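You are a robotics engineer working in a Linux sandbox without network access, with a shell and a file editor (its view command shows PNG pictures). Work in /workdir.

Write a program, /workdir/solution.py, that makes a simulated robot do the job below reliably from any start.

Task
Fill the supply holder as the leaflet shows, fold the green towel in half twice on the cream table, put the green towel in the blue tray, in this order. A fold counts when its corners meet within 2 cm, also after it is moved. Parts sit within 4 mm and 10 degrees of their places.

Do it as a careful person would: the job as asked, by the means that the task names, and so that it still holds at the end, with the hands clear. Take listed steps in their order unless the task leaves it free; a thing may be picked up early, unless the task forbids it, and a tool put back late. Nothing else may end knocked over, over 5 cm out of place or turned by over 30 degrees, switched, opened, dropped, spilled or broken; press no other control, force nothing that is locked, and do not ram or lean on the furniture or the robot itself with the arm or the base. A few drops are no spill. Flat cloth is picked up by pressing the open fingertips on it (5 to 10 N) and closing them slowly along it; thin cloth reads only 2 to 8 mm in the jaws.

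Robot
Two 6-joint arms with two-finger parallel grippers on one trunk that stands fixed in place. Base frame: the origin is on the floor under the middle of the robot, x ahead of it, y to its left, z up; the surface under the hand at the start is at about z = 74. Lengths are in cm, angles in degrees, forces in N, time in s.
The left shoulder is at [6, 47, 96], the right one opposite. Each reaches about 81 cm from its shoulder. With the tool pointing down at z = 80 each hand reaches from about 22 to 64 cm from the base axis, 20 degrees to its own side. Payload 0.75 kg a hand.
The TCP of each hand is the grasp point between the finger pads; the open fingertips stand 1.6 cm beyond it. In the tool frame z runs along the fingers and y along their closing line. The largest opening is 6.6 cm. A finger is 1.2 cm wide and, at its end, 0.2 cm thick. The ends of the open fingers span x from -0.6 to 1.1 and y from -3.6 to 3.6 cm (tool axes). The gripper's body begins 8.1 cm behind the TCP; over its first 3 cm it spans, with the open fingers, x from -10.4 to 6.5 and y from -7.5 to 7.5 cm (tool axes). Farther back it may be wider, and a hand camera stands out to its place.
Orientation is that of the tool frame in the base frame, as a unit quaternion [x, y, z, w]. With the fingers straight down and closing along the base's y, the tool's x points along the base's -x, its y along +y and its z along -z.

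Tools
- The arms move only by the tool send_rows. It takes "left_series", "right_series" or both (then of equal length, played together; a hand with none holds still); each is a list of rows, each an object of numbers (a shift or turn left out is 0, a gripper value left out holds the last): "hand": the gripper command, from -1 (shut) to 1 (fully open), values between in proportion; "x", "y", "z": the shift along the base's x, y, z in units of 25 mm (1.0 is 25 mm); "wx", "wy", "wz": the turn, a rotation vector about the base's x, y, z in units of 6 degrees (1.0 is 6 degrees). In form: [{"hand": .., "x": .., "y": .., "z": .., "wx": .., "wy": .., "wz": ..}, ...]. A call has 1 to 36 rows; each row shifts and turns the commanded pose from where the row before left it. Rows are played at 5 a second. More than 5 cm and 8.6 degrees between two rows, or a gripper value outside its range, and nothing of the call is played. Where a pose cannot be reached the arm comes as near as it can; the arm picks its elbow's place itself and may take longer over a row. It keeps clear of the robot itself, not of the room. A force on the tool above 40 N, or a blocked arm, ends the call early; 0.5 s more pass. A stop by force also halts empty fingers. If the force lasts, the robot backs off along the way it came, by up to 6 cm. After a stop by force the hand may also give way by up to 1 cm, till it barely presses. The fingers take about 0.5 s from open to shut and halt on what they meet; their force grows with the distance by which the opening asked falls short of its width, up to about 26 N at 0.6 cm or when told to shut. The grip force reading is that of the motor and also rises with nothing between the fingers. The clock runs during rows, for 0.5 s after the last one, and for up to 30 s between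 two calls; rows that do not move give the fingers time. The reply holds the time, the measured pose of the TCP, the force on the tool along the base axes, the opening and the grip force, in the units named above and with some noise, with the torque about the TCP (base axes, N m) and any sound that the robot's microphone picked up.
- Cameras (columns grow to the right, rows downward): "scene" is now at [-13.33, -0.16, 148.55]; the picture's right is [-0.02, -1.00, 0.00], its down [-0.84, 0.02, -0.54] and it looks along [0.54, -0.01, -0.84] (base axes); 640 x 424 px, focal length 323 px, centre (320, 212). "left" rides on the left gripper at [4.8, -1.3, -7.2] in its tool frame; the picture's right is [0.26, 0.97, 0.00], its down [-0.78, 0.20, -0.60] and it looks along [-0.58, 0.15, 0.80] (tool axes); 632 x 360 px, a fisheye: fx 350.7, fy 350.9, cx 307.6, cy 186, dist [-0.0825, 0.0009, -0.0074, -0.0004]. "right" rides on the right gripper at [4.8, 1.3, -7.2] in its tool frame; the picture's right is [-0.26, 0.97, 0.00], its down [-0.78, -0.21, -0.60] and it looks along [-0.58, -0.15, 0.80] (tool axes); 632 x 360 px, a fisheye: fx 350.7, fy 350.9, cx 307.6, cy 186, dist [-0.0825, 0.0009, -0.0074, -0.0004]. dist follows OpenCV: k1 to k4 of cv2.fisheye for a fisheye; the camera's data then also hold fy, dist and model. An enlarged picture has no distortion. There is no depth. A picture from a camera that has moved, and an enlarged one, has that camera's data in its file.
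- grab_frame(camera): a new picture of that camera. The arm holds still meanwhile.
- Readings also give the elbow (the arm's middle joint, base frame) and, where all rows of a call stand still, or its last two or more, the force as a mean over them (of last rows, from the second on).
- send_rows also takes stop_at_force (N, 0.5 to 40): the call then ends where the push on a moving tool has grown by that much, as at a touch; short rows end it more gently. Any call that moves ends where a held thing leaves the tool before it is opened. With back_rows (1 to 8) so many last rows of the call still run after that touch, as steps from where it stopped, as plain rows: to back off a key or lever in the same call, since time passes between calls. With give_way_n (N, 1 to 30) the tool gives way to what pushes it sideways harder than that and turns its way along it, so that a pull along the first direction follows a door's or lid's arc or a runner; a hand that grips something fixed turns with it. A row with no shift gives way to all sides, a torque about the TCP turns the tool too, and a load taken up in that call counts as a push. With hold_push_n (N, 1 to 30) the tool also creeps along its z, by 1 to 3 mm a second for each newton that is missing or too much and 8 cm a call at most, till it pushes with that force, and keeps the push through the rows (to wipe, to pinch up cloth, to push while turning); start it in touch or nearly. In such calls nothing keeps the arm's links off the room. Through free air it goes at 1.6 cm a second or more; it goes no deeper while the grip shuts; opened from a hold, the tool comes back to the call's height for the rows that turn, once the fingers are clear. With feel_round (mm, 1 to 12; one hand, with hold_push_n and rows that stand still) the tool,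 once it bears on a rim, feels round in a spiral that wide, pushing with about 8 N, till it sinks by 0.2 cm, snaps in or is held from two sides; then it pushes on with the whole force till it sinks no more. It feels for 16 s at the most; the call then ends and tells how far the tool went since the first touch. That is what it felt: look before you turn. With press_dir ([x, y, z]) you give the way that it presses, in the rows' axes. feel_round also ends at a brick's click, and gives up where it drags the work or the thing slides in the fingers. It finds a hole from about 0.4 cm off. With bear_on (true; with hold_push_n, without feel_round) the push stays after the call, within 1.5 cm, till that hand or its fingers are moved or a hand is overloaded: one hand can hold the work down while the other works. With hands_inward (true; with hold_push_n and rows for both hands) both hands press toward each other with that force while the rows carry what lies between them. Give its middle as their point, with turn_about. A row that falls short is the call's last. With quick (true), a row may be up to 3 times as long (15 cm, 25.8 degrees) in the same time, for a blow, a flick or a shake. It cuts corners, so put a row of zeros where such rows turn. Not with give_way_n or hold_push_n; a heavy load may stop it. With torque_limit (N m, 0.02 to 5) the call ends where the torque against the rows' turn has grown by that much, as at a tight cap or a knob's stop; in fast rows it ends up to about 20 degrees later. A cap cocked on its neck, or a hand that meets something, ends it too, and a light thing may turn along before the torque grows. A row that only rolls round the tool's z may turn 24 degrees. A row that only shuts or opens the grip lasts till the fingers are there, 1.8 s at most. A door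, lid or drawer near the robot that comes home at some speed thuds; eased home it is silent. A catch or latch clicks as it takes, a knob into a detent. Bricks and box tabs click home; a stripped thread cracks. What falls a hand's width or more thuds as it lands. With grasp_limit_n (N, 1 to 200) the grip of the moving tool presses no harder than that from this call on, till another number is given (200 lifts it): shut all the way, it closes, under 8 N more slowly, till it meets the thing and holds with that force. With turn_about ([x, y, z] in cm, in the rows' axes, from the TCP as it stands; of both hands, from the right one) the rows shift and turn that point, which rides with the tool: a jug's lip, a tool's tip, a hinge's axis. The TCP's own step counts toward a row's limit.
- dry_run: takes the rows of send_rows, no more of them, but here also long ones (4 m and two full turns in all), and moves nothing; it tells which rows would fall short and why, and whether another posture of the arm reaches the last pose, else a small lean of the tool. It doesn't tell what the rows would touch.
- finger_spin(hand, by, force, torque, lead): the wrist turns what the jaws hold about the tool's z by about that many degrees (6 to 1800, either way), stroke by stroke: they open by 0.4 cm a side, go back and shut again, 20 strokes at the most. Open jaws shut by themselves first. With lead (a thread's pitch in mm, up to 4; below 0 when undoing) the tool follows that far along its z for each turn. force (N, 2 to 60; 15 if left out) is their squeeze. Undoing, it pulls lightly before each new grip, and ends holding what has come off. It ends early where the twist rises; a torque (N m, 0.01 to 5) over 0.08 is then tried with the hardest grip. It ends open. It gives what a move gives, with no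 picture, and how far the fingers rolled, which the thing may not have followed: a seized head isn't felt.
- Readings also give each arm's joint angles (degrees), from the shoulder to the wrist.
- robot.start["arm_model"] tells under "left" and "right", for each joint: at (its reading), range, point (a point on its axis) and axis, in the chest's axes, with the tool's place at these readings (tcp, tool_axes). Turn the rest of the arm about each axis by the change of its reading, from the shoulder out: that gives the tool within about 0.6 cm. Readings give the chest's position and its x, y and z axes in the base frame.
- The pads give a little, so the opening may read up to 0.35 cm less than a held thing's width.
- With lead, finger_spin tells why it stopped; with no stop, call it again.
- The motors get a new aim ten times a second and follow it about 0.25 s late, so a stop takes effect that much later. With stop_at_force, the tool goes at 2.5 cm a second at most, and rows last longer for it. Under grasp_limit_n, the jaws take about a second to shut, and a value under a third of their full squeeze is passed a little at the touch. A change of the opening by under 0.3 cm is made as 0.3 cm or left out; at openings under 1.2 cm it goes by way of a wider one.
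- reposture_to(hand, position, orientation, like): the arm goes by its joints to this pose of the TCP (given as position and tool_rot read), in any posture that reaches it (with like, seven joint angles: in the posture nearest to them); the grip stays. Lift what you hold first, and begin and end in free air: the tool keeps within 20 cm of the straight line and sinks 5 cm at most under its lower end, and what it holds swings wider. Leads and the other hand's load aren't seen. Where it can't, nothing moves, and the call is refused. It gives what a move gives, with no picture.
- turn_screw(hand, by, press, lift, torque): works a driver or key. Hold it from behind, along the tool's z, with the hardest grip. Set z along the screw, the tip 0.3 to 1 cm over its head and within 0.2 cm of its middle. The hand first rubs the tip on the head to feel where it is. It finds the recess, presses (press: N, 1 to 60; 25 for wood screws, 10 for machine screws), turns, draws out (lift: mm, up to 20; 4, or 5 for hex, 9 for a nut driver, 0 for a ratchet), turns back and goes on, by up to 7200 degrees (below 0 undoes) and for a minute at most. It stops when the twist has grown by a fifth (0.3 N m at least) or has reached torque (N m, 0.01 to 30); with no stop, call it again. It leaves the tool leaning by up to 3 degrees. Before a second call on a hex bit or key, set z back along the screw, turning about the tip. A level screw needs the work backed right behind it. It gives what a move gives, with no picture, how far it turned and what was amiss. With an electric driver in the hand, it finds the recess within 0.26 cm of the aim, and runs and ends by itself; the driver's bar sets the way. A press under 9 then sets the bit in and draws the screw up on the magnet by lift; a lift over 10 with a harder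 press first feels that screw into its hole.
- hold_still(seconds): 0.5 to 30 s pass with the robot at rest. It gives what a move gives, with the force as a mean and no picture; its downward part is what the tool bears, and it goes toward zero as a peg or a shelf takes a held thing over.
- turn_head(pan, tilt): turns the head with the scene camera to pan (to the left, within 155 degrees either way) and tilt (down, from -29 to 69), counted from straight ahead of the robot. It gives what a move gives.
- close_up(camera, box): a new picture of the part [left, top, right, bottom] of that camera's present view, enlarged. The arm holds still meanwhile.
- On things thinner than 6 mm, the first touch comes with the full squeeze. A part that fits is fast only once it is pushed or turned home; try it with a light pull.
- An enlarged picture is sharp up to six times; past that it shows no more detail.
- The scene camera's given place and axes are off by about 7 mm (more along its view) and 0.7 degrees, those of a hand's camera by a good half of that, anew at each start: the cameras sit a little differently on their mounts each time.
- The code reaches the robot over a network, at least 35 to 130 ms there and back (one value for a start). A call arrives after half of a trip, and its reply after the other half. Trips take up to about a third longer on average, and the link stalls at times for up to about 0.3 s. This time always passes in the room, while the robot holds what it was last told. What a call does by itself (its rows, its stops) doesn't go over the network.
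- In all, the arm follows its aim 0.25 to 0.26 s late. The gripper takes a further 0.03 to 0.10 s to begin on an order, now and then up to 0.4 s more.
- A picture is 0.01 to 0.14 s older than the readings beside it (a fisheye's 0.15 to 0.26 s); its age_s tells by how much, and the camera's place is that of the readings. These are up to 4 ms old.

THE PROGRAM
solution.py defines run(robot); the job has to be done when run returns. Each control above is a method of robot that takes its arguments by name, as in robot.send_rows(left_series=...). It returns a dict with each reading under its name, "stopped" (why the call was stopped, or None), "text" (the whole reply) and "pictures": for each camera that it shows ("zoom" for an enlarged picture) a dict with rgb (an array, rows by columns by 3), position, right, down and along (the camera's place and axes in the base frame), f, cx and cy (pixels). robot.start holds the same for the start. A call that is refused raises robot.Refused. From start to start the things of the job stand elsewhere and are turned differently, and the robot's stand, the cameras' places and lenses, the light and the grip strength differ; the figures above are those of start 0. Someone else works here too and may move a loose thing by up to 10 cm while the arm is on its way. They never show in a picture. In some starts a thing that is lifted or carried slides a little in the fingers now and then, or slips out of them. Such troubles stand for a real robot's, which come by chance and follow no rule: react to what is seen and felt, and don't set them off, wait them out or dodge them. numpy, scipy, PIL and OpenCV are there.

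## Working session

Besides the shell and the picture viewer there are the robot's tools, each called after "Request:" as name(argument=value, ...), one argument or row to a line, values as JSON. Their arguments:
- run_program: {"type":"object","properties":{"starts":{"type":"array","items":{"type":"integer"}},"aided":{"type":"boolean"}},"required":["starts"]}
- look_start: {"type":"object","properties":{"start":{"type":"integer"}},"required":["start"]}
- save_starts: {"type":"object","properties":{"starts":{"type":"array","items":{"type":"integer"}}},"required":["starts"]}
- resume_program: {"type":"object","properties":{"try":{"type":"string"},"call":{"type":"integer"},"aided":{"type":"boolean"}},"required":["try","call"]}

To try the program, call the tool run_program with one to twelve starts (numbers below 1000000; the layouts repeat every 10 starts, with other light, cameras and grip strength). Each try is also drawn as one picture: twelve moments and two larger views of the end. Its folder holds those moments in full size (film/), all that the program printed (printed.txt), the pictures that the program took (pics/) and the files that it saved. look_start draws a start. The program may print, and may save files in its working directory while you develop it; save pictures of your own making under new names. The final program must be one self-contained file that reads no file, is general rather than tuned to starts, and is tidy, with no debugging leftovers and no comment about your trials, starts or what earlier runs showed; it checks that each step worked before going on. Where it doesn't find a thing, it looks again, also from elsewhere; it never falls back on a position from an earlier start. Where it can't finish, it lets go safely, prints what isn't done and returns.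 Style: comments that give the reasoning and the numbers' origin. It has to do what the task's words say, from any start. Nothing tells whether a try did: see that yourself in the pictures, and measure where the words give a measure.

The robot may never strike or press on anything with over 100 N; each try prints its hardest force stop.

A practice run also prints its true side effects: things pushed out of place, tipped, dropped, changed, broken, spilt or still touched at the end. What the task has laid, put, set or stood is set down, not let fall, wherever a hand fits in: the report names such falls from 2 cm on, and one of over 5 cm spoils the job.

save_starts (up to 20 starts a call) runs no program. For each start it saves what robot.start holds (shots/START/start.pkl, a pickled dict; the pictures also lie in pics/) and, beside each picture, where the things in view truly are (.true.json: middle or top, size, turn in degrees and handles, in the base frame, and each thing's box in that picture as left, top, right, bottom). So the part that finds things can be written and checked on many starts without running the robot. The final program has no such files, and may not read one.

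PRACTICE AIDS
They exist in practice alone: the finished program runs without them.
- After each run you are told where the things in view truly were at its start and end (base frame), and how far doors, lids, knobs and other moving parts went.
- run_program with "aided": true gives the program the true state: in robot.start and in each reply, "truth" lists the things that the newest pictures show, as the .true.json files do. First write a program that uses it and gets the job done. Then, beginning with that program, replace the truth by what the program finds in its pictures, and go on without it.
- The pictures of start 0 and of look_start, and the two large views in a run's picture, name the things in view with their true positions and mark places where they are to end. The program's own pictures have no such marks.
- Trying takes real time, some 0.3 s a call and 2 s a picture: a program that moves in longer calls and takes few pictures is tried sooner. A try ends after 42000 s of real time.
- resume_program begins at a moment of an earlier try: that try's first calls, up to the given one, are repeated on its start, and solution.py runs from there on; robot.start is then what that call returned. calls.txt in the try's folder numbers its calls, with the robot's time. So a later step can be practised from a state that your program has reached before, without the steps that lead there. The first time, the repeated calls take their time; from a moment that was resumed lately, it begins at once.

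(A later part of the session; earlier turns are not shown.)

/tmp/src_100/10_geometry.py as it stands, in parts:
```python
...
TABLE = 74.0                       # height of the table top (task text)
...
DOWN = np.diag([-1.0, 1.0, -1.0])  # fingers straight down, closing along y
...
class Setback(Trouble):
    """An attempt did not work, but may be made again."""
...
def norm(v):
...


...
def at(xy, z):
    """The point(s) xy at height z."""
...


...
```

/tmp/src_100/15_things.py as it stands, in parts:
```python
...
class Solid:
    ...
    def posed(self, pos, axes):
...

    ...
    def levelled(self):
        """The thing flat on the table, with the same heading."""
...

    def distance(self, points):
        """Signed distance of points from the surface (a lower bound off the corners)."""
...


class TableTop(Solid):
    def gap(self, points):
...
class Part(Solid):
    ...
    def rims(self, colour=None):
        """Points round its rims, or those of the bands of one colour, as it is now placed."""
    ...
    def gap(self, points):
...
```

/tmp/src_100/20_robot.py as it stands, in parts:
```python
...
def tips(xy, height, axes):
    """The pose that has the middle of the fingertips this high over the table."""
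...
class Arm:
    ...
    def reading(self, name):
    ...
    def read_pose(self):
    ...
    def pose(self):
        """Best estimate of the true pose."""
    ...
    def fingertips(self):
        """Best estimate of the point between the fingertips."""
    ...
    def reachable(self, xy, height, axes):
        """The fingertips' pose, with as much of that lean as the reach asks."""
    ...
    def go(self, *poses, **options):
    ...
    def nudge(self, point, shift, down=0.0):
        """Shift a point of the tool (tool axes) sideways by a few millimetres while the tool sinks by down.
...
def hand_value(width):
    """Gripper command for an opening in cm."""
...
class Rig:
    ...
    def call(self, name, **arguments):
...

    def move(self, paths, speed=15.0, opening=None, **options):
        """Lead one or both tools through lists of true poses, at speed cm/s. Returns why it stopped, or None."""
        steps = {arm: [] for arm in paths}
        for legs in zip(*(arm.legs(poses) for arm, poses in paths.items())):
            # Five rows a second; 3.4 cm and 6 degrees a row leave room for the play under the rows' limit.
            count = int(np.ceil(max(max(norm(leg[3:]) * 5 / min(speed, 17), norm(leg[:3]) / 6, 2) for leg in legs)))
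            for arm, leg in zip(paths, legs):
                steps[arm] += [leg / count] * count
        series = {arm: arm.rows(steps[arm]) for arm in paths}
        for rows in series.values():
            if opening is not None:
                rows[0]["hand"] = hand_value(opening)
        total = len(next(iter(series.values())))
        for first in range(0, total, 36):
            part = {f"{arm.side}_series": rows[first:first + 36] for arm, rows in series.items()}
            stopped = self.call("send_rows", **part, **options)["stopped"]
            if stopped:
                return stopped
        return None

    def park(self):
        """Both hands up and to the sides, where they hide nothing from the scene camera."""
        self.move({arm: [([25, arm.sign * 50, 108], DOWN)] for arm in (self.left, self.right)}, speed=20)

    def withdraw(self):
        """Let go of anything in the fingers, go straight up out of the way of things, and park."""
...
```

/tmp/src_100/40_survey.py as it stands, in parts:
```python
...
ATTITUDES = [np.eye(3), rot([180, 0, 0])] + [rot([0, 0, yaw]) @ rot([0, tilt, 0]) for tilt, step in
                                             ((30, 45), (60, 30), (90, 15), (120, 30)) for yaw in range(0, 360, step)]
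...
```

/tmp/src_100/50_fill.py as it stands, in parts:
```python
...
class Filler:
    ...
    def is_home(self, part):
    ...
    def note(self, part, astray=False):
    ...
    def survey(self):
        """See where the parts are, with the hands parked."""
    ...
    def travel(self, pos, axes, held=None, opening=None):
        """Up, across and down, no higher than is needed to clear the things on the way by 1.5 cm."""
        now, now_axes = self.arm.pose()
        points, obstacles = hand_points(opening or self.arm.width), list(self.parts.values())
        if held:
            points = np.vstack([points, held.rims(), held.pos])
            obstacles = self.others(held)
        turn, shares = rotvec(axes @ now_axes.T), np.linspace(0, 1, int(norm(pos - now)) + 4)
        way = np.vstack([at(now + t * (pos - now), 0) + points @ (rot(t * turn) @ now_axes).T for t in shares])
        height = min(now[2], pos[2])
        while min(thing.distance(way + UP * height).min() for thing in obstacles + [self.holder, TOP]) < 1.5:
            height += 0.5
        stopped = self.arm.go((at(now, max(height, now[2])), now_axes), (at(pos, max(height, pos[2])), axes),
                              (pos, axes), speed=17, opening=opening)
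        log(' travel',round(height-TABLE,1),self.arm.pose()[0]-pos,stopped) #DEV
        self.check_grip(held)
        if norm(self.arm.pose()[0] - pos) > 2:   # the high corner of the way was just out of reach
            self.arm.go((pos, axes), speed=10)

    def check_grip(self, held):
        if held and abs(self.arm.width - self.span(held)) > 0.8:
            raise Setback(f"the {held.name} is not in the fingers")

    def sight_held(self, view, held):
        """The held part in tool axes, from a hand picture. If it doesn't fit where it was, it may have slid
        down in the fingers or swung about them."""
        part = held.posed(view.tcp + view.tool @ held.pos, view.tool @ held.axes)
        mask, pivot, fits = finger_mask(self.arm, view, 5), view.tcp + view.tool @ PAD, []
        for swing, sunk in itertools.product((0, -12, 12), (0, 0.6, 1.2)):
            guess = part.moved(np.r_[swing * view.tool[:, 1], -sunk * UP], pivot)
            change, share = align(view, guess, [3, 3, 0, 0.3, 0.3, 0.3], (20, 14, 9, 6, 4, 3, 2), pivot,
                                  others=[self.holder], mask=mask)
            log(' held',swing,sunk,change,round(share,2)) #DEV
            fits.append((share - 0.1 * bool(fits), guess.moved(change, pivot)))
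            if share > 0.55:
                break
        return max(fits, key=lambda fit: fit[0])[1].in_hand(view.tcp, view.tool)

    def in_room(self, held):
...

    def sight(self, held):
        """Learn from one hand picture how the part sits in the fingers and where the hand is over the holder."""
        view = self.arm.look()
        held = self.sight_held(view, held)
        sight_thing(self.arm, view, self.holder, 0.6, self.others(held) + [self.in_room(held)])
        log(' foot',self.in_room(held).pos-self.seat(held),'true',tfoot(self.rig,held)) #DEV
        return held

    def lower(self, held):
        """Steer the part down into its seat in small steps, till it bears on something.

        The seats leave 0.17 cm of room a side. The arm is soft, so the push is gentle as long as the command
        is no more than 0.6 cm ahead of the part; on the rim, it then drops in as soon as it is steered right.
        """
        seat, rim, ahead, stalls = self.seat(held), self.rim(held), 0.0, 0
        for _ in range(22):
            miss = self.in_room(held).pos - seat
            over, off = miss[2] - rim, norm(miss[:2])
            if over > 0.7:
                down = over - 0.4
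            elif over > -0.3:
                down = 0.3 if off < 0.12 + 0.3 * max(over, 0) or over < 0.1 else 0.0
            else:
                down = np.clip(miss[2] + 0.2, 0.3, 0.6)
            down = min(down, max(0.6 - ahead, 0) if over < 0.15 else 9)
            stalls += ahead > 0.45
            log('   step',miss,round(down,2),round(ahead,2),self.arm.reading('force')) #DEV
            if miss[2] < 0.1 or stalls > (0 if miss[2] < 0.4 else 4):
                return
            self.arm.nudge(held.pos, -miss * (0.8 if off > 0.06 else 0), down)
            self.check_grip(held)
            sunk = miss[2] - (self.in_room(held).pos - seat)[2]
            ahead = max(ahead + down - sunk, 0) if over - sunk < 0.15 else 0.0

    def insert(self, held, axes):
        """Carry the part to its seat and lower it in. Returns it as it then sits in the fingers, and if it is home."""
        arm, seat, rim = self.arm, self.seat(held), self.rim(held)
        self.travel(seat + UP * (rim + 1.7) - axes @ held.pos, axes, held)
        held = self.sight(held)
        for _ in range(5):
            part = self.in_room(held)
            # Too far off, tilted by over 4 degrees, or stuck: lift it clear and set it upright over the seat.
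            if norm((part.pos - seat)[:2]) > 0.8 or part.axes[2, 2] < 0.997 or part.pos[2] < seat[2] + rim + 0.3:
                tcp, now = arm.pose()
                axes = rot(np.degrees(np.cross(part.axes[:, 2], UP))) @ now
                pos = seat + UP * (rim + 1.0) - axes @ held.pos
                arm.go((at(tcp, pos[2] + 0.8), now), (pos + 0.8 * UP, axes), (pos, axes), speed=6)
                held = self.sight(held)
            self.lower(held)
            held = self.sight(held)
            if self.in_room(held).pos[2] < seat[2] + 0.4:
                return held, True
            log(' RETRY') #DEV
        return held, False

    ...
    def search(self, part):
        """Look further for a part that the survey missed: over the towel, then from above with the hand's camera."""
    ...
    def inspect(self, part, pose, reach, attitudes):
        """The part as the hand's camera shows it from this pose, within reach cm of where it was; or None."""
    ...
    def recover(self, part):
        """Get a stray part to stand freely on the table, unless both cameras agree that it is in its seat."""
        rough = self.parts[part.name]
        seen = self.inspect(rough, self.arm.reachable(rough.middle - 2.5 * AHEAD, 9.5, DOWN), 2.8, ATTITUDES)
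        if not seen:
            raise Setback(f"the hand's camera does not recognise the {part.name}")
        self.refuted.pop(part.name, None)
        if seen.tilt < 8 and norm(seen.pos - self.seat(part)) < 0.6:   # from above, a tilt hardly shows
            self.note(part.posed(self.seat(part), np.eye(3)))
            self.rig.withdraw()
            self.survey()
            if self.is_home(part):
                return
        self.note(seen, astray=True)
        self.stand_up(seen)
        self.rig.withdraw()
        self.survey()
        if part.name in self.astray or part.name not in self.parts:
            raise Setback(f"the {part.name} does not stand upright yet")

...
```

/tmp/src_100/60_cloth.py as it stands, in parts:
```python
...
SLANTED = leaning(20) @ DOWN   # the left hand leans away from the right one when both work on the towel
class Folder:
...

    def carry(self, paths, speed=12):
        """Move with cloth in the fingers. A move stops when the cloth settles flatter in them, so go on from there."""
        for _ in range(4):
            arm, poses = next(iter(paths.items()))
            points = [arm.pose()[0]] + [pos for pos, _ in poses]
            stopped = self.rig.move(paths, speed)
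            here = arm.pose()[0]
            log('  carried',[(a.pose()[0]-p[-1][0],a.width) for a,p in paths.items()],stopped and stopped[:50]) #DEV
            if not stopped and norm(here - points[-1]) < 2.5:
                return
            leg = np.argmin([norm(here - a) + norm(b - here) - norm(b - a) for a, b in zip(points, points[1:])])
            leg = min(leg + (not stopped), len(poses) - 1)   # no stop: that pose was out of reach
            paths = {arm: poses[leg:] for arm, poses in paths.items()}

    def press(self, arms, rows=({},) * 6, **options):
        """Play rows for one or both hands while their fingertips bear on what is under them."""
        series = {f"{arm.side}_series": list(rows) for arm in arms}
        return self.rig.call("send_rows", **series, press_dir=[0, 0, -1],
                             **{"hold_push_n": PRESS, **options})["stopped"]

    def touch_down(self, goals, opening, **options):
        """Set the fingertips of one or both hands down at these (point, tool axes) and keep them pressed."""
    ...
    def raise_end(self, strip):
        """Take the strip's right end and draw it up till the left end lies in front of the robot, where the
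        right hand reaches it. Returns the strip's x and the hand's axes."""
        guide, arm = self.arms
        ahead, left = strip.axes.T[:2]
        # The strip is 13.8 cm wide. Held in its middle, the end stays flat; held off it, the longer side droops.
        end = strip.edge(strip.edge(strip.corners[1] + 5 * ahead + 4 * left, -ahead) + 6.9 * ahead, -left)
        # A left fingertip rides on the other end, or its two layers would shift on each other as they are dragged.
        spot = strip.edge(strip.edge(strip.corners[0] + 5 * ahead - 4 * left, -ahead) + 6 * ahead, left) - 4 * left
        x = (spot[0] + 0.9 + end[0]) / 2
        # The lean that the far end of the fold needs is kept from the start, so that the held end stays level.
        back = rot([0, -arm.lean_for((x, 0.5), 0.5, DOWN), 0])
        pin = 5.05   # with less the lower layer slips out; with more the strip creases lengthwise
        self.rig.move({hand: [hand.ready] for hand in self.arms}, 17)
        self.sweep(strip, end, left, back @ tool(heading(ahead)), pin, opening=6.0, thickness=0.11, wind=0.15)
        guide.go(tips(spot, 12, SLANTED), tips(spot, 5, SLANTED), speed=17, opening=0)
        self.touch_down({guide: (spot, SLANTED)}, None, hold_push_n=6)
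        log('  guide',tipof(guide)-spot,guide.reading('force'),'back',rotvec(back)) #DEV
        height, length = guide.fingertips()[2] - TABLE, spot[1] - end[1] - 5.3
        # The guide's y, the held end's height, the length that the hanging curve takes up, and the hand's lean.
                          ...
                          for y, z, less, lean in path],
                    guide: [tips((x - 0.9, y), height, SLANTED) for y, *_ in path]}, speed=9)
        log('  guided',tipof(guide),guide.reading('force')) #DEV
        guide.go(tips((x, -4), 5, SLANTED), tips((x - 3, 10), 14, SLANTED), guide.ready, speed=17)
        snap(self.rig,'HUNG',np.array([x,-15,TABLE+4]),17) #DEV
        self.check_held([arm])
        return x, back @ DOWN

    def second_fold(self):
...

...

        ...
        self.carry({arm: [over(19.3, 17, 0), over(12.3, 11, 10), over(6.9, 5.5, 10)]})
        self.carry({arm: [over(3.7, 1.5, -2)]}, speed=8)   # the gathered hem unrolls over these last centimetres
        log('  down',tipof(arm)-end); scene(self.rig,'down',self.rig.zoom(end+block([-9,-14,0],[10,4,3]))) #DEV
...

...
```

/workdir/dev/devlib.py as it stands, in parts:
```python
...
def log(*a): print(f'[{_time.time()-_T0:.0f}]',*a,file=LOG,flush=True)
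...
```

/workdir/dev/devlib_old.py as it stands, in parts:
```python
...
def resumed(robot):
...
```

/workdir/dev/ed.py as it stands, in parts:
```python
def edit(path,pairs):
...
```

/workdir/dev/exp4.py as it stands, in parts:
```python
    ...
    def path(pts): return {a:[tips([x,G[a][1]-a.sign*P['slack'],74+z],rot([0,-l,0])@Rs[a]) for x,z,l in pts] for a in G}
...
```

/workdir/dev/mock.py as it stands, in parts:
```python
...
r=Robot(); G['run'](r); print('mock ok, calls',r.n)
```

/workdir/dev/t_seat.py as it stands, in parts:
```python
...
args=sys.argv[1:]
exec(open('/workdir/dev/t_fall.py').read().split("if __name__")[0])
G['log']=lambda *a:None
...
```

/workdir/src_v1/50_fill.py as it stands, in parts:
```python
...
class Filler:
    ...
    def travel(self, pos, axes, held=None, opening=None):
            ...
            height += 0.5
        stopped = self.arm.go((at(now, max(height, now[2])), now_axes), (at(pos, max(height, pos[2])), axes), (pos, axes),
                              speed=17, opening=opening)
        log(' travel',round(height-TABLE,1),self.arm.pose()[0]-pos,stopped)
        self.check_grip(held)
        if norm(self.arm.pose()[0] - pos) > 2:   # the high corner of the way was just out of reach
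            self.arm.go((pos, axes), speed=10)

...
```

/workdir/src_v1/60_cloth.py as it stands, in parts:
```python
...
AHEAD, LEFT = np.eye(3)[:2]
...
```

View /tmp/m.png

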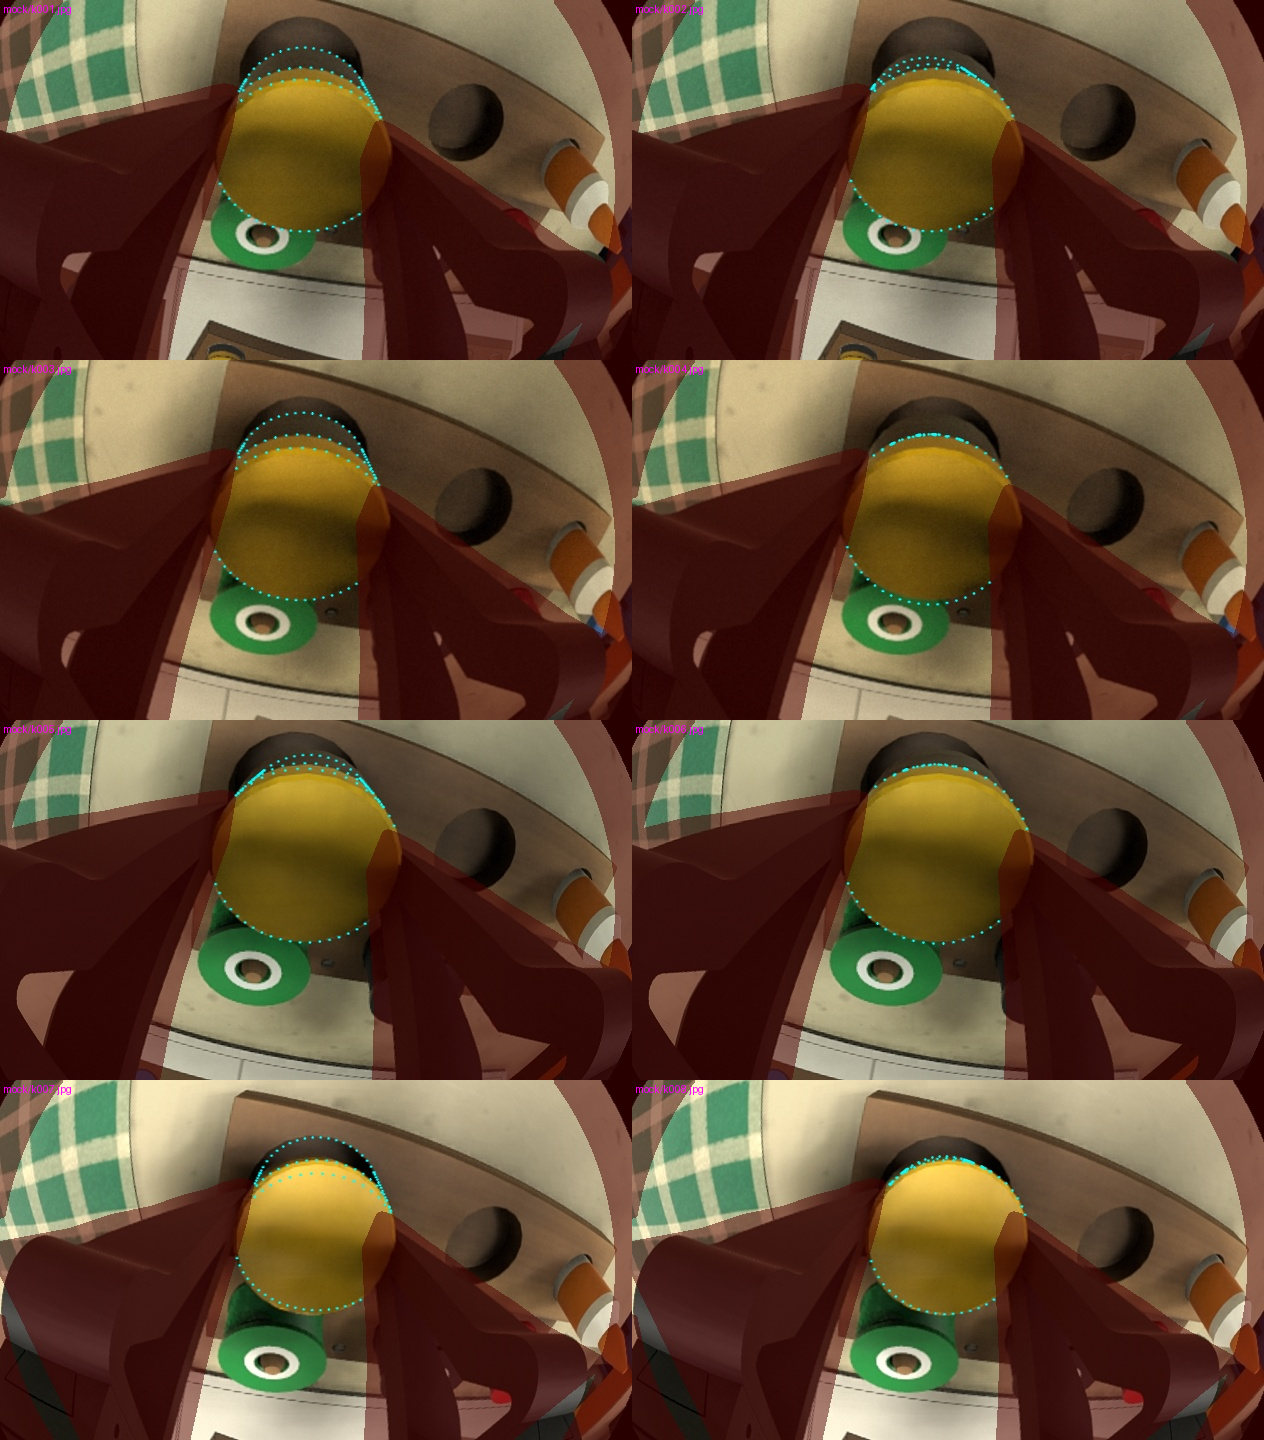

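```bash
cd /workdir && cat > /tmp/e1.py <<'E'
import sys; sys.path.insert(0,'/workdir/dev')
from ed import edit
edit('src/20_robot.py',[(('    def move(self, paths','    def park(self)'),'''    def play(self, paths, speed, opening):
        """Send the rows that lead through these poses. Returns why the robot stopped, or None."""
        steps = {arm: [] for arm in paths}
        for legs in zip(*(arm.legs(poses) for arm, poses in paths.items())):
            # Five rows a second; 3.4 cm and 6 degrees a row leave room for the play under the rows' limit.
            count = int(np.ceil(max(max(norm(leg[3:]) * 5 / min(speed, 17), norm(leg[:3]) / 6, 2) for leg in legs)))
            for arm, leg in zip(paths, legs):
                steps[arm] += [leg / count] * count
        series = {arm: arm.rows(steps[arm]) for arm in paths}
        for rows in series.values():
            if opening is not None:
                rows[0]["hand"] = hand_value(opening)
        for first in range(0, len(next(iter(series.values()))), 36):
            part = slice(first, first + 36)
            ends = {arm: arm.read_pose()[0] + np.sum(steps[arm][part], axis=0)[3:] for arm in paths}
            stopped = self.call("send_rows", **{f"{arm.side}_series": series[arm][part] for arm in paths})["stopped"]
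            if stopped or any(norm(arm.read_pose()[0] - ends[arm]) > 4 for arm in paths):
                break
        return stopped

    def move(self, paths, speed=15.0, opening=None, cloth=False):
        """Lead one or both tools through lists of true poses, at speed cm/s. Tells whether they got there.

        A pose that is out of reach ends the robot's call, so the move goes on from there to the next one. Cloth
        that settles flatter in the fingers also ends it, as if it had left them: then the move is just resumed.
        """
        for _ in range(5):
            routes = {arm: np.array([arm.pose()[0]] + [pos for pos, _ in poses]) for arm, poses in paths.items()}
            stopped = self.play(paths, speed, opening)
            gaps = [norm(route - arm.pose()[0]) for arm, route in routes.items()]
            if not stopped and max(gap[-1] for gap in gaps) < 2.5:
                return True
            log('  SHORT',[(a.side,a.pose()[0],r[1:].ravel()) for a,r in routes.items()],stopped and stopped[:70],self.state['text'][:200]) #DEV
            if not (cloth and "left the tool" in stopped) if stopped else len(gaps[0]) == 2:
                break
            detours = sum(gap[:-1] + gap[1:] - norm(np.diff(route, axis=0)) for gap, route in zip(gaps, routes.values()))
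            leg = min(np.argmin(detours) + (not stopped), len(detours) - 1)
            paths = {arm: poses[leg:] for arm, poses in paths.items()}
        return False

''')])
edit('src/50_fill.py',[
(('        stopped = self.arm.go((at(now','    def check_grip'),'''        self.arm.go((at(now, max(height, now[2])), now_axes), (at(pos, max(height, pos[2])), axes), (pos, axes),
                    speed=17, opening=opening)
        log(' travel',round(height-TABLE,1),self.arm.pose()[0]-pos) #DEV
        self.check_grip(held)

'''),
('''    def sight_held(self, view, held):
        """The held part in tool axes, from a hand picture. If it doesn't fit where it was, it may have slid
        down in the fingers or swung about them."""
''','''    def sight_held(self, view, held, touched):
        """The held part in tool axes, from a hand picture. If it doesn't fit where it was, it may have slid
        down in the fingers, or have been swung about them by something that it touched."""
'''),
("itertools.product((0, -12, 12), (0, 0.6, 1.2))","itertools.product((0, -12, 12) if touched else (0,), (0, 0.6, 1.2))"),
("    def sight(self, held):","    def sight(self, held, touched=False):"),
("self.sight_held(view, held)\n","self.sight_held(view, held, touched)\n"),
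("""            self.lower(held)
            held = self.sight(held)""","""            self.lower(held)
            held = self.sight(held, touched=True)"""),
(('        The seats leave 0.17','            self.arm.nudge(held.pos'),'''        The seats leave 0.17 cm of room a side. The arm is soft, so the push is gentle as long as the command
        is little ahead of the part; on the rim, it then drops in as soon as it is steered right.
        """
        seat, rim, ahead, stalls, guided = self.seat(held), self.rim(held), 0.0, 0, False
        for _ in range(22):
            foot = self.in_room(held).pos
            over = foot[2] - seat[2] - rim
            if over < -0.7 and not guided:   # the seat now knows better than the camera: steering against it jams
                seat, guided = at(foot, seat[2]), True
            miss, lead = foot - seat, 0.9 if guided else 0.6
            off = norm(miss[:2])
            if over > 0.7:
                down = over - 0.4
            elif over > -0.3:
                down = 0.3 if off < 0.12 + 0.3 * max(over, 0) or over < 0.1 else 0.0
            else:
                down = np.clip(miss[2] + 0.2, 0.3, 0.6)
            down = min(down, max(lead - ahead, 0) if over < 0.15 else 9)
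            stalls += ahead > lead - 0.15
            log('   step',miss,round(down,2),round(ahead,2),self.arm.reading('force')) #DEV
            if miss[2] < (0.4 if ahead > 0.45 else 0.1) or stalls > 4:
                return
'''),
(('''        """Get a stray part to stand''','''        self.note(seen, astray=True)
        self.stand_up'''),'''        """Get a stray part to stand freely on the table, unless both cameras agree that it is in its seat."""
        rough = self.parts[part.name]
        seen = self.inspect(rough, self.arm.reachable(rough.middle - 2.5 * AHEAD, 9.5, DOWN), 2.8, ATTITUDES)
        if not seen:
            raise Setback(f"the hand's camera does not recognise the {part.name}")
        tried = self.refuted.pop(part.name, None) is not None
        if seen.tilt < 8 and norm(seen.pos - self.seat(part)) < 0.6:   # from above, a tilt hardly shows
            self.note(part.posed(self.seat(part), np.eye(3)))
            self.rig.withdraw()
            self.survey()
            if self.is_home(part):
                return
        elif seen.tilt < 8 and seen.pos[2] < TABLE + 0.6 and self.holder.distance(seen.rims()).min() > 1 and not tried:
            self.note(seen.levelled())
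            return
'''),
])
edit('src/60_cloth.py',[
(('    def carry(self, paths','    def press(self'),'''    def carry(self, paths, speed=12):
        if not self.rig.move(paths, speed, cloth=True):
            raise Setback("the arm does not get through with the towel")
        log('  carried',[(a.pose()[0]-p[-1][0],a.width) for a,p in paths.items()]) #DEV

'''),
("""        guide.go(tips(spot, 12, SLANTED), tips(spot, 5, SLANTED), speed=17, opening=0)
        self.touch_down({guide: (spot, SLANTED)}, None, hold_push_n=6)""","""        slanted = guide.reachable((x, -4), 5, SLANTED)[1]
        guide.go(tips(spot, 12, slanted), tips(spot, 5, slanted), speed=17, opening=0)
        self.touch_down({guide: (spot, slanted)}, None, hold_push_n=6)"""),
("height, SLANTED) for y","height, slanted) for y"),
("guide.go(tips((x, -4), 5, SLANTED), tips((x - 3, 10), 14, SLANTED), guide.ready, speed=17)",
 "guide.go(tips(guide.fingertips(), 5, slanted), tips((x - 3, 10), 14, slanted), guide.ready, speed=17)"),
])
E
python3 /tmp/e1.py && ./build.sh && python3 dev/mock.py | tail -2 && python3 dev/lint.py; cat dev/t4.py; grep -h "carried" runs/09[0-5]*/log.txt runs/100*/log.txt | python3 -c "
import sys,re,numpy as np
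v=[]
for l in sys.stdin:
    for m in re.findall(r'array\(\[([^\]]*)\]',l): v.append(np.linalg.norm([float(x) for x in m.split(',')]))
v=np.array(v); print(len(v),np.histogram(v,[0,.5,1,1.5,2,2.25,2.5,3,5,99])[0])"
```

```text
All done.
mock ok, calls 155
undefined {'CAL'}
unused ['run', 'st', 'fold_err', 'tpart', 'loadcal', 'saveview', 'after', 'cloth_only', 'rel']
self? set()
import glob,re,sys,numpy as np
def C(l):
    m=re.search(r'\+(\[\[.*\]\]) max (\S+) top (\S+)(?: (\S+))?',l); return (np.array(eval(m.group(1))),m.group(2),m.group(3),m.group(4)) if m else None
f=lambda c:' '.join('%4.1f'%v for v in c)
for n in sys.argv[1:]:
  for d in sorted(glob.glob(f'runs/{n}_*')):
    L=open(d+'/log.txt').read().split('\n'); g=lambda p,k=0:([l for l in L if p in l] or [''])[k]
    print(d[5:8],d[-3:],re.sub(r".*VAR |[{}' ]",'',g('VAR')),re.sub(r'.*w (\S+) tilt \S+ (in \S+).*',r'\2',g('SW level',-1)),re.sub(r'.*w (\S+) tilt \S+ in (\S+).*',r'>\2 w \1',g('SW end',-1)),*[re.sub(r'.*(SETBACK|TROUBLE)',r'\1',l)[:70] for l in L if 'SETBACK' in l or 'TROUBLE' in l])
    for name,l in [('fold',g('SEEN folded twice'))]+[(k,g('SNAP '+k,-1)) for k in(('freed','lifted','in','unrolled','dropped','drawn','END') if len(sys.argv)==2 else ('END',))]:
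        s=C(l)
        if s and name in ('fold','freed','lifted','in','dropped','drawn','END'): print('   %-8s %s, %s, %s =%s'%(name,f(s[0][0]),f(s[0][1]),f(s[0][2][:2]),s[1]),s[3] if name!='fold' else '',s[2] if name=='END' else '')
    print('   ',*[re.sub(r'.*(TRAY|gap)',r'\1',l)[:34] for l in L if 'TRAY' in l or ' gap' in l])
452 [186 100  88  42  16   8   4   0   8]
```

```bash
cd /workdir && python3 - <<'E'
import re,glob,numpy as np,collections
st=collections.defaultdict(list)
for f in glob.glob('runs/09[0-5]*/log.txt')+glob.glob('runs/100*/log.txt'):
    k=0
    for l in open(f):
        if 'carried' in l:
            v=[np.array([float(x) for x in m.split(',')]) for m in re.findall(r'array\(\[([^\]]*)\]',l)]
            for i,x in enumerate(v):
                st[k,i].append(x)
                if np.linalg.norm(x)>2.2 and '447' not in f: print(f[5:17],k,i,x)
            k+=1
for k in sorted(st):
    a=np.array(st[k]); print(k,len(a),np.median(a,0).round(2),np.percentile(np.linalg.norm(a,axis=1),[50,90]).round(2))
E
grep -h " travel" runs/100*/log.txt runs/09[345]*/log.txt | python3 -c "
import sys,re,numpy as np
v=np.array([np.linalg.norm([float(x) for x in re.search(r'travel \S+ \[([^\]]*)\]',l).group(1).split()]) for l in sys.stdin]); print(len(v),np.histogram(v,[0,.5,1,1.5,2,2.25,2.5,3,5,99])[0])"
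```

```text
091_start432 0 0 [-0.63  0.15 -2.16]
090_start397 0 0 [-0.74 -0.03 -2.48]
090_start397 0 1 [-0.76  0.21 -2.28]
090_start398 0 1 [-0.59  0.17 -2.18]
091_start425 0 1 [-0.59 -0.13 -2.13]
090_start407 0 1 [-0.7   0.16 -2.43]
091_start437 0 0 [-0.31  0.02 -2.3 ]
091_start427 0 0 [-0.68 -0.16 -2.29]
091_start427 0 1 [-0.6   0.18 -2.37]
090_start391 0 1 [-0.68 -0.02 -2.3 ]
100_start518 0 1 [-0.52 -0.05 -2.25]
(0, 0) 34 [-0.31 -0.1  -1.73] [1.77 2.3 ]
(0, 1) 34 [-0.43  0.16 -1.97] [2.05 2.41]
(1, 0) 34 [-0.02  0.1   0.98] [1.   1.23]
(1, 1) 34 [ 0.   -0.17  0.96] [1.04 1.27]
(2, 0) 34 [-0.1  -0.08 -0.12] [0.22 0.31]
(2, 1) 34 [-0.08  0.1  -0.14] [0.24 0.35]
(3, 0) 34 [-0.61  0.32 -0.87] [1.09 1.69]
(3, 1) 34 [0.94 0.36 0.08] [1.01 1.17]
(4, 0) 34 [ 0.26 -0.32 -0.24] [0.5  0.71]
(4, 1) 2 [1.08 0.91 0.14] [1.45 1.69]
(5, 0) 34 [-0.17  0.06  0.03] [0.24 0.43]
(6, 0) 34 [ 0.07  0.2  -0.16] [0.39 1.  ]
(7, 0) 34 [0.1  0.07 0.55] [0.57 0.77]
(8, 0) 34 [-0.23  0.1   0.12] [0.34 0.47]
(9, 0) 2 [-0.04 -4.61  5.01] [ 6.89 12.32]
(10, 0) 1 [-0.13 -9.3  10.01] [13.66 13.66]
(11, 0) 1 [-0.13 -9.29 10.02] [13.66 13.66]
(12, 0) 1 [-0.13 -9.28 10.01] [13.65 13.65]
(13, 0) 1 [-0.17 -0.11 -0.37] [0.42 0.42]
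(14, 0) 1 [0.13 0.09 0.55] [0.57 0.57]
(15, 0) 1 [-0.37  0.3   0.01] [0.48 0.48]
752 [278 322  99  46   0   1   1   2   3]
```

```bash
cd /workdir && python3 - <<'E'
import sys; sys.path.insert(0,'/workdir/dev')
from ed import edit
edit('src/20_robot.py',[('''            if not (cloth and "left the tool" in stopped) if stopped else len(gaps[0]) == 2:
                break
''','''            if stopped and not (cloth and "left the tool" in stopped):
                break
            if not stopped and len(gaps[0]) == 2:   # it is the last pose that is out of reach
                break
''')])
E
python3 dev/t4.py 090 091 100 | cut -c1-140; python3 dev/t5.py 091 100 | tail -30
```

```text
090 390  in 4.81 >5.14 w 1.02
   fold      0.6 -0.1  0.2,  0.6 -0.5  1.2,  0.2 -1.5 =1.7  
   END       0.5 -0.2  0.3,  0.7 -0.1  0.9, -0.2 -1.6 =2.0 0.0 77.3
    gap 3.3662905565553034 [-8.4  6. ] TRAY [0. 0.] [-8.4  8.4]
090 391  in 4.7 >4.75 w 1.09
   fold      0.3 -0.3  0.2,  0.3 -0.7  1.2,  0.5 -1.3 =1.4  
   END       0.3 -0.4  0.3, -0.3 -2.3  1.0, -0.1 -1.6 =2.5 0.0 79.1
    gap 1.021484791586925 [-7.8  8.6] TRAY [0. 0.] [-7.6  8.7]
090 392  in 4.67 >3.5 w 1.08
   fold      0.4 -0.3  0.2,  0.5 -0.7  1.2,  0.6 -1.5 =1.6  
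   END       0.7 -0.7  0.1,  0.4 -1.5  0.5,  0.4 -0.9 =1.6 0.0 78.6
    gap 1.6844158866615029 [-7.9  8. ] TRAY [0. 0.] [ 42.  -24.2]
090 393  in 4.66 >5.03 w 1.12
   fold      0.2 -0.1  0.1,  0.3 -0.5  0.9,  0.4 -1.4 =1.5  
   END       0.0  0.0  0.2,  0.1  0.0  0.7,  0.0 -1.5 =1.7 0.0 78.8
    gap 3.6855552002818603 [-7.7  5.5] TRAY [0. 0.] [-7.8  8.1]
090 394  in 4.63 >4.91 w 1.21
   fold     -0.3 -0.8  0.3, -0.4 -1.0  0.7,  0.0 -1.4 =1.4  
   END      -0.2 -0.6  0.3, -0.6 -1.4  0.6,  0.0 -1.4 =1.6 0.0 79.0
    gap 3.9500293739201764 [-7.7  5.7] TRAY [0. 0.] [-7.6  8.5]
090 395  in 4.54 >4.91 w 1.2
   fold     -0.1 -0.7  0.3, -0.1 -1.0  1.0,  0.1 -1.5 =1.5  
   END       0.0 -0.5  0.2,  0.0 -0.3  0.5,  0.1 -1.0 =1.0 0.0 78.3
    gap 3.733978406229812 [-8.9  5.8] TRAY [0. 0.] [-8.7  8.5]
090 396  in 4.54 >4.99 w 1.08
   fold      0.2 -0.5  0.2,  0.0 -1.0  0.8,  0.2 -1.2 =1.3  
   END       0.1 -0.7  0.2, -0.2 -1.2  0.6,  0.0 -0.9 =1.4 0.0 78.8
    gap 1.9112141338334867 [-3.7  7.8] TRAY [0. 0.] [-3.3  8.8]
090 397  in 4.69 >4.88 w 0.9
   fold     -0.1 -1.1  0.3, -0.1 -1.2  0.8,  0.4 -1.4 =1.5  
   END      -0.4 -1.5  0.2, -0.6 -1.5  0.5, -0.1 -1.6 =1.7 0.0 78.7
    gap 3.3111542087500547 [-7.1  6.3] TRAY [0. 0.] [ 48.2 -24.8]
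090 398  in 4.81 >4.81 w 0.96
   fold      0.3 -0.2  0.1,  0.0 -0.6  0.7,  0.8 -1.2 =1.5  
   END      -0.1 -0.5  0.2, -0.7 -1.2  0.3,  0.7 -1.2 =1.5 0.0 79.1
    gap 4.24840410710873 [-8.3  5.5] TRAY [0. 0.] [-8.3  8.5]
090 399  in 4.49 >4.78 w 1.06
   fold      0.1 -0.2  0.2, -0.4 -0.7  0.9,  0.2 -1.4 =1.4  
   END      -0.3 -0.3  0.2, -0.5 -0.5  0.9, -0.1 -1.3 =1.3 0.0 78.4
    gap 3.0695460374449928 [-7.4  6.4] TRAY [0. 0.] [-7.4  8.5]
090 407  in 4.76 >4.94 w 1.05
   fold      0.0 -0.7  0.3, -0.2 -1.2  0.8,  0.3 -1.4 =1.5  
   END      -0.1 -0.6  0.4, -0.8 -2.3  1.0, -0.1 -1.5 =2.6 0.0 78.8
    gap 1.3831803669991753 [-8.4  8.3] TRAY [0. 0.] [ 46.6 -24.7]
090 417  in 4.49 >2.96 w 1.06
   fold      0.6 -0.1  0.2,  0.6 -0.5  1.1,  0.3 -1.4 =1.5  
   END       0.5  0.0  0.2,  0.2 -0.3  0.8, -0.5 -2.3 =2.5 0.0 79.2
    gap 3.063496644212803 [-7.2  6.2] TRAY [0. 0.] [ 48.  -25.3]
091 420 k:9 in 4.74 >5.02 w 1.17
   fold      0.3 -0.1  0.2, -0.3 -0.8  0.8,  0.0 -1.4 =1.4  
   END       0.2 -0.2  0.2, -0.2 -0.5  0.6, -0.3 -1.4 =1.4 0.0 79.1
    gap 3.122945928541914 [-6.4  6.3] TRAY [0. 0.] [-6.3  8. ]
091 421 k:0   SETBACK the red spool is not in the fingers SETBACK cannot find the red spool standing upright SETBACK cannot find the red spo
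   
091 422 k:9 in 4.82 >5.08 w 1.08
   fold      0.2 -0.4  0.2,  0.1 -0.8  1.1,  0.3 -1.3 =1.4  
   END       0.0 -0.4  0.3,  0.0 -0.3  0.7,  0.0 -1.1 =1.1 0.0 78.8
    gap 2.9655683940237436 [-8.4  6.6] TRAY [0. 0.] [ 41.8 -24.7]
091 423 k:1   SETBACK the red spool does not go into its seat SETBACK the black spool is not in the fingers SETBACK cannot find the black sp
   
091 424 k:9 in 4.72 >4.78 w 1.08
   fold      0.2 -0.4  0.2,  0.0 -0.8  1.0,  0.1 -1.2 =1.3  
   END      -0.1 -0.3  0.2, -0.1 -0.3  0.6, -0.1 -1.1 =1.1 0.0 79.2
    gap 2.809510137772774 [-7.1  6.7] TRAY [0. 0.] [-6.8  8.5]
091 425 k:9 in 4.7 >5.13 w 1.01
   fold      0.1 -0.6  0.2,  0.0 -0.9  0.9,  0.2 -1.3 =1.3  
   END      -0.1 -0.4  0.3, -0.1 -0.4  0.7, -0.1 -1.4 =1.4 0.0 79.0
    gap 3.1531702814220512 [-7.1  6.4] TRAY [0. 0.] [-7.   8.4]
091 426 k:9 in 4.48 >4.61 w 1.16
   fold      0.2 -0.3  0.2, -0.1 -0.8  0.7,  0.2 -1.2 =1.2  
   END       0.1 -0.2  0.2,  0.1 -0.1  0.6,  0.1 -1.1 =1.3 0.0 78.7
    gap 3.1823921185793678 [-5.   6.2] TRAY [0. 0.] [-5.1  8.3]
091 427 k:9 in 4.66 >4.91 w 1.06
   fold      0.2 -0.5  0.2,  0.5 -0.6  1.2,  0.2 -1.3 =1.5  
   END       0.0 -0.3  0.3,  0.2 -0.3  0.8, -0.2 -1.0 =1.2 0.0 79.1
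    gap 2.794057138360328 [-7.8  6.7] TRAY [0. 0.] [ 47.4 -24.9]
091 428 k:9 in 4.7 >4.87 w 1.23
   fold      0.4 -0.3  0.3,  0.3 -0.9  1.3,  0.1 -1.5 =1.6  
   END       0.1 -0.2  0.3, -0.1 -0.3  0.9, -0.1 -1.6 =1.6 0.0 78.8
    gap 4.036151656020476 [-7.7  5.4] TRAY [0. 0.] [-7.6  8.3]
091 429 k:9 in 4.62 >5.1 w 1.22
   fold     -0.2 -0.5  0.2, -0.5 -0.9  0.8,  0.2 -1.4 =1.4  
   END      -0.5 -0.3  0.3, -0.7 -0.5  0.8, -0.3 -1.6 =1.6 0.0 79.1
    gap 1.8734838081777871 [-7.3  7.7] TRAY [0. 0.] [-7.   8.5]
091 432 k:9 in 4.73 >4.98 w 1.1
   fold      0.2 -0.4  0.3, -0.2 -0.9  0.8,  0.0 -1.4 =1.4  
   END      -0.4 -0.5  0.3, -0.7 -0.8  0.8, -0.4 -1.5 =1.6 0.0 79.1
    gap 2.7067169519404466 [-8.1  6.9] TRAY [0. 0.] [ 41.8 -24.6]
091 437 k:9 in 4.77 >5.05 w 0.66
   fold     -0.1 -0.5  0.3, -0.3 -0.9  0.9,  0.2 -1.5 =1.5  
   END      -0.1 -0.6  0.3, -0.4 -0.6  0.7, -0.2 -1.3 =1.3 0.0 80.8
    gap 4.295098048300288 [-6.8  5.5] TRAY [0. 0.] [ 48.6 -24.6]
100 447  in 4.76 >5.07 w 1.06
   fold      0.2 -14.6  0.9,  0.1 -15.6  0.5,  1.4 -1.1 =15.6  
   END      -1.8 -13.2  0.8, -2.0 -15.5  0.5,  0.8 -1.0 =15.6 0.0 79.9
    gap 0.26531594049214213 [-7.3  9.6 TRAY [0. 0.] [ 47.4 -23.4]
100 514  in 4.67 >4.83 w 0.94
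   fold      0.2 -0.5  0.2,  0.2 -1.0  1.2,  0.3 -1.4 =1.6  
   END       0.8 -1.4  0.2,  1.0 -1.3  0.6,  0.0 -0.8 =1.7 0.0 78.4
    gap 3.5279970480705636 [-7.8  6.2] TRAY [0. 0.] [-7.8  8.9]
100 517  in 4.59 >4.72 w 1.08
   fold      0.2 -0.6  0.2,  0.4 -0.9  1.0,  0.4 -1.4 =1.5  
   END       0.2 -0.3  0.3,  0.4 -0.1  0.8,  0.1 -1.1 =1.4 0.0 79.0
    gap 2.740554951423169 [-7.9  6.8] TRAY [0. 0.] [ 47.4 -24.4]
100 518  in 4.58 >4.84 w 1.14 SETBACK the grease pot does not stand upright yet
   fold      0.5 -0.6  0.2,  0.1 -1.1  0.8,  0.4 -1.3 =1.4  
   END       0.2 -0.3  0.3, -0.1 -0.5  0.7, -0.1 -1.7 =1.7 0.0 78.7
    gap 3.7990101271333696 [-7.8  5.7] TRAY [0. 0.] [-7.8  8.6]
100 519  in 4.75 >4.87 w 1.06
   fold      0.1 -0.4  0.3, -0.2 -0.9  0.9,  0.2 -1.3 =1.3  
   END       0.0 -0.2  0.3, -0.1 -0.2  0.7,  0.1 -1.0 =1.1 0.0 78.6
    gap 3.0538457954414433 [-7.4  6.4] TRAY [0. 0.] [-7.6  8.6]
100 523  in 4.74 >5.07 w 1.04
   fold     -0.1 -0.6  0.2, -0.3 -1.1  0.6,  0.6 -1.2 =1.4  
   END      -0.1 -0.8  0.2, -0.4 -1.0  0.6,  0.2 -1.3 =1.3 0.0 78.6
    gap 2.4840639335927204 [-6.9  7.2] TRAY [0. 0.] [-7.  9.]
100 527  in 4.51 >4.81 w 0.5
   fold     -0.5 -0.9  0.3, -0.5 -1.2  0.6,  0.0 -1.5 =1.5  
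   END      -0.9 -1.3  0.2, -0.9 -1.1  0.4, -0.3 -1.5 =1.6 0.0 80.9
    gap 3.685482536875533 [-4.9  6. ] TRAY [0. 0.] [ 50.5 -24.8]
100 528  in 4.65 >4.59 w 1.09
   fold      0.4 -0.5  0.2,  0.6 -0.9  1.2,  0.4 -1.5 =1.6  
   END       0.2 -0.3  0.3,  0.5 -0.2  0.9, -0.1 -1.5 =1.7 0.0 77.6
    gap 3.2067405505255753 [-8.2  6.4] TRAY [0. 0.] [-8.2  8.5]
100 531  in 4.58 >4.77 w 1.03
   fold      0.0 -0.2  0.2, -0.2 -0.7  0.8,  0.2 -1.3 =1.3  
   END      -0.3 -0.3  0.2, -0.4 -0.2  0.8, -0.2 -1.4 =1.5 0.0 79.8
    gap 2.9671370357471574 [-7.5  6.4] TRAY [0. 0.] [-7.5  8.2]
100 536  in 4.59 >4.88 w 1.09
   fold      0.6 -0.7  0.2,  0.7 -1.0  1.1,  0.2 -1.3 =1.6  
   END       0.6 -0.3  0.3,  0.7 -0.3  0.6,  0.1 -1.0 =1.2 0.0 78.0
    gap 3.8564595597079547 [-4.8  5.5] TRAY [0. 0.] [-4.9  8.4]
100 539  in 4.41 >4.76 w 1.22
   fold      0.0 -0.8  0.2,  0.2 -1.0  1.2,  0.2 -1.3 =1.6  
   END       0.1 -0.4  0.2,  0.2 -0.2  0.6,  0.2 -0.9 =1.1 0.0 78.6
    gap 3.3321347245618 [-7.9  5.8] TRAY [0. 0.] [-7.7  8.1]
100 550  in 4.59 >4.83 w 0.35
   fold      0.4 -0.2  0.2,  0.2 -0.8  1.3,  0.1 -1.5 =1.6  
   END      -0.4  0.0  0.2, -0.5 -0.1  1.0, -0.2 -1.8 =2.0 0.0 77.9
    gap 2.9866097989079563 [-7.   6.1] TRAY [0. 0.] [-7.1  8.3]
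420 H [ 1.4 -1. -0.2][ 0. -1.4 0.2] F1 [ 0.1 -1.3][ 0.3 -1.4] sm [-0.1 -1.5][ 0.2 -1.3] drag [ 0.1 -1.3] shear -1.1
421 
422 H [ 1.9 -1. -0.3][ 1.4 -1.2 0.2] F1 [ 0.2 -1.4][ 0.3 -1.4] sm [ 0.1 -1.5][ 0.3 -1.3] drag [ 0.3 -1.3] shear -1.0
423 
424 H [ 2.5 -1. -0.3][ 0.2 -1.2 0.1] F1 [ 0.1 -1.1][ 0.2 -1.3] sm [ 0.0 -1.4][ 0.2 -1.2] drag [ 0.1 -1.2] shear -1.1
425 H [ 1.4 -1.2 -0.3][ 0.5 -1.4 0.1] F1 [ 0.2 -1.3][ 0.4 -1.4] sm [ 0.1 -1.5][ 0.2 -1.2] drag [ 0.2 -1.2] shear -1.0
426 H [ 1.2 -1.5 -0.3][ 0.3 -1.1 0.2] F1 [ 0.3 -1.2][ 0.2 -1.2] sm [ 0.3 -1.3][ 0.2 -1.1] drag [ 0.3 -1.1] shear -1.0
427 H [ 2.9 -1.2 -0.4][ 1.5 -1.3 0.4] F1 [ 0.3 -1.3][ 0.6 -1.3] sm [ 0.2 -1.4][ 0.4 -1.2] drag [ 0.3 -1.2] shear -1.0
428 H [ 1.9 -1. -0.3][ 1.2 -1.2 0.1] F1 [ 0.1 -1.3][ 0.3 -1.4] sm [ 0.1 -1.6][ 0.2 -1.3] drag [ 0.2 -1.4] shear -1.0
429 H [ 1.6 -1.4 -0.3][ 0. -1.3 0.2] F1 [ 0.3 -1.3][ 0.3 -1.3] sm [ 0.2 -1.5][ 0.2 -1.3] drag [ 0.4 -1.3] shear -1.1
432 H [ 2.8 -0.9 -0.3][ 0.5 -1.3 0.2] F1 [-0.1 -1.3][ 0.2 -1.4] sm [-0.2 -1.7][ 0.2 -1.4] drag [ 0.1 -1.4] shear -1.0
437 H [ 2.6 -1. -0.4][ 0.9 -1.2 0.2] F1 [ 0.4 -1.4][ 0.3 -1.4] sm [ 0.4 -1.4][ 0.2 -1.3] drag [ 0.4 -1.4] shear -1.0
447 H [ 0.3 -1.8 -0.4][ 0.4 -1.4 0.2] F1 [ 1.0 -1.2][ 0.3 -1.2] sm [ 1.2 -1.2][ 0.2 -1.2] drag [ 1.4 -1.1] shear -1.0
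514 H [ 2.3 -1.3 -0.2][ 0.3 -1.3 0.1] F1 [ 0.4 -1.2][ 0.3 -1.3] sm [ 0.2 -1.4][ 0.3 -1.3] drag [ 0.4 -1.2] shear -1.1
517 H [ 0.9 -1.4 -0.2][ 0. -1.3 0.1] F1 [ 0.5 -1.4][ 0.4 -1.3] sm [ 0.3 -1.7][ 0.3 -1.3] drag [ 0.5 -1.4] shear -1.0
518 H [ 1.7 -1.1 -0.3][ 1.2 -1.3 0.1] F1 [ 0.2 -1.3][ 0.2 -1.3] sm [ 0.0 -1.6][ 0.2 -1.3] drag [ 0.3 -1.3] shear -1.0
519 H [ 2.8 -1.1 -0.2][ 0.5 -1.3 0.1] F1 [ 0.2 -1.3][ 0.2 -1.3] sm [ 0.1 -1.6][ 0.2 -1.2] drag [ 0.3 -1.3] shear -1.1
523 H [ 2.8 -1. -0.1][ 0.4 -1.2 0.1] F1 [ 0.8 -1.2][ 0.2 -1.2] sm [ 0.5 -1.5][ 0.2 -1.1] drag [ 0.7 -1.2] shear -1.0
527 H [ 2. -1.2 -0.3][ 0.7 -1.4 0.1] F1 [ 0.2 -1.3][ 0.3 -1.5] sm [ 0.2 -1.5][ 0.4 -1.4] drag [ 0.2 -1.4] shear -1.0
528 H [ 2. -1. -0.2][ 0.1 -1.3 0.2] F1 [ 0.4 -1.4][ 0.6 -1.4] sm [ 0.4 -1.4][ 0.4 -1.3] drag [ 0.5 -1.4] shear -1.1
531 H [ 0.5 -1.6 -0.3][ 0.7 -1.4 0.4] F1 [ 0.1 -1.2][ 0.5 -1.3] sm [ 0.1 -1.4][ 0.4 -1.3] drag [ 0.2 -1.3] shear -1.1
536 H [ 2.3 -1.5 -0.3][ 0.2 -1.3 0.2] F1 [ 0.1 -1.3][ 0.3 -1.3] sm [ 0.1 -1.5][ 0.2 -1.2] drag [ 0.1 -1.3] shear -1.0
539 H [ 0.7 -1.2 -0.2][ 0. -1.2 0.2] F1 [ 0.2 -1.1][ 0.2 -1.2] sm [ 0.2 -1.4][ 0.2 -1.2] drag [ 0.3 -1.2] shear -1.1
550 H [ 1.3 -1.2 -0.1][ 1.2 -1.4 0. ] F1 [ 0.3 -1.3][ 0.3 -1.3] sm [ 0.2 -1.4][ 0.2 -1.2] drag [ 0.3 -1.3] shear -1.1
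```

```bash
cd /workdir && sed -i 's/over(3.7, 1.5, -2)/over(3.8, 1.5, -2)/' src/60_cloth.py && ./build.sh && python3 dev/mock.py | tail -2 && python3 dev/lint.py
```

```text
All done.
mock ok, calls 155
undefined {'CAL'}
unused ['run', 'st', 'fold_err', 'tpart', 'loadcal', 'saveview', 'after', 'cloth_only', 'rel']
self? set()
```

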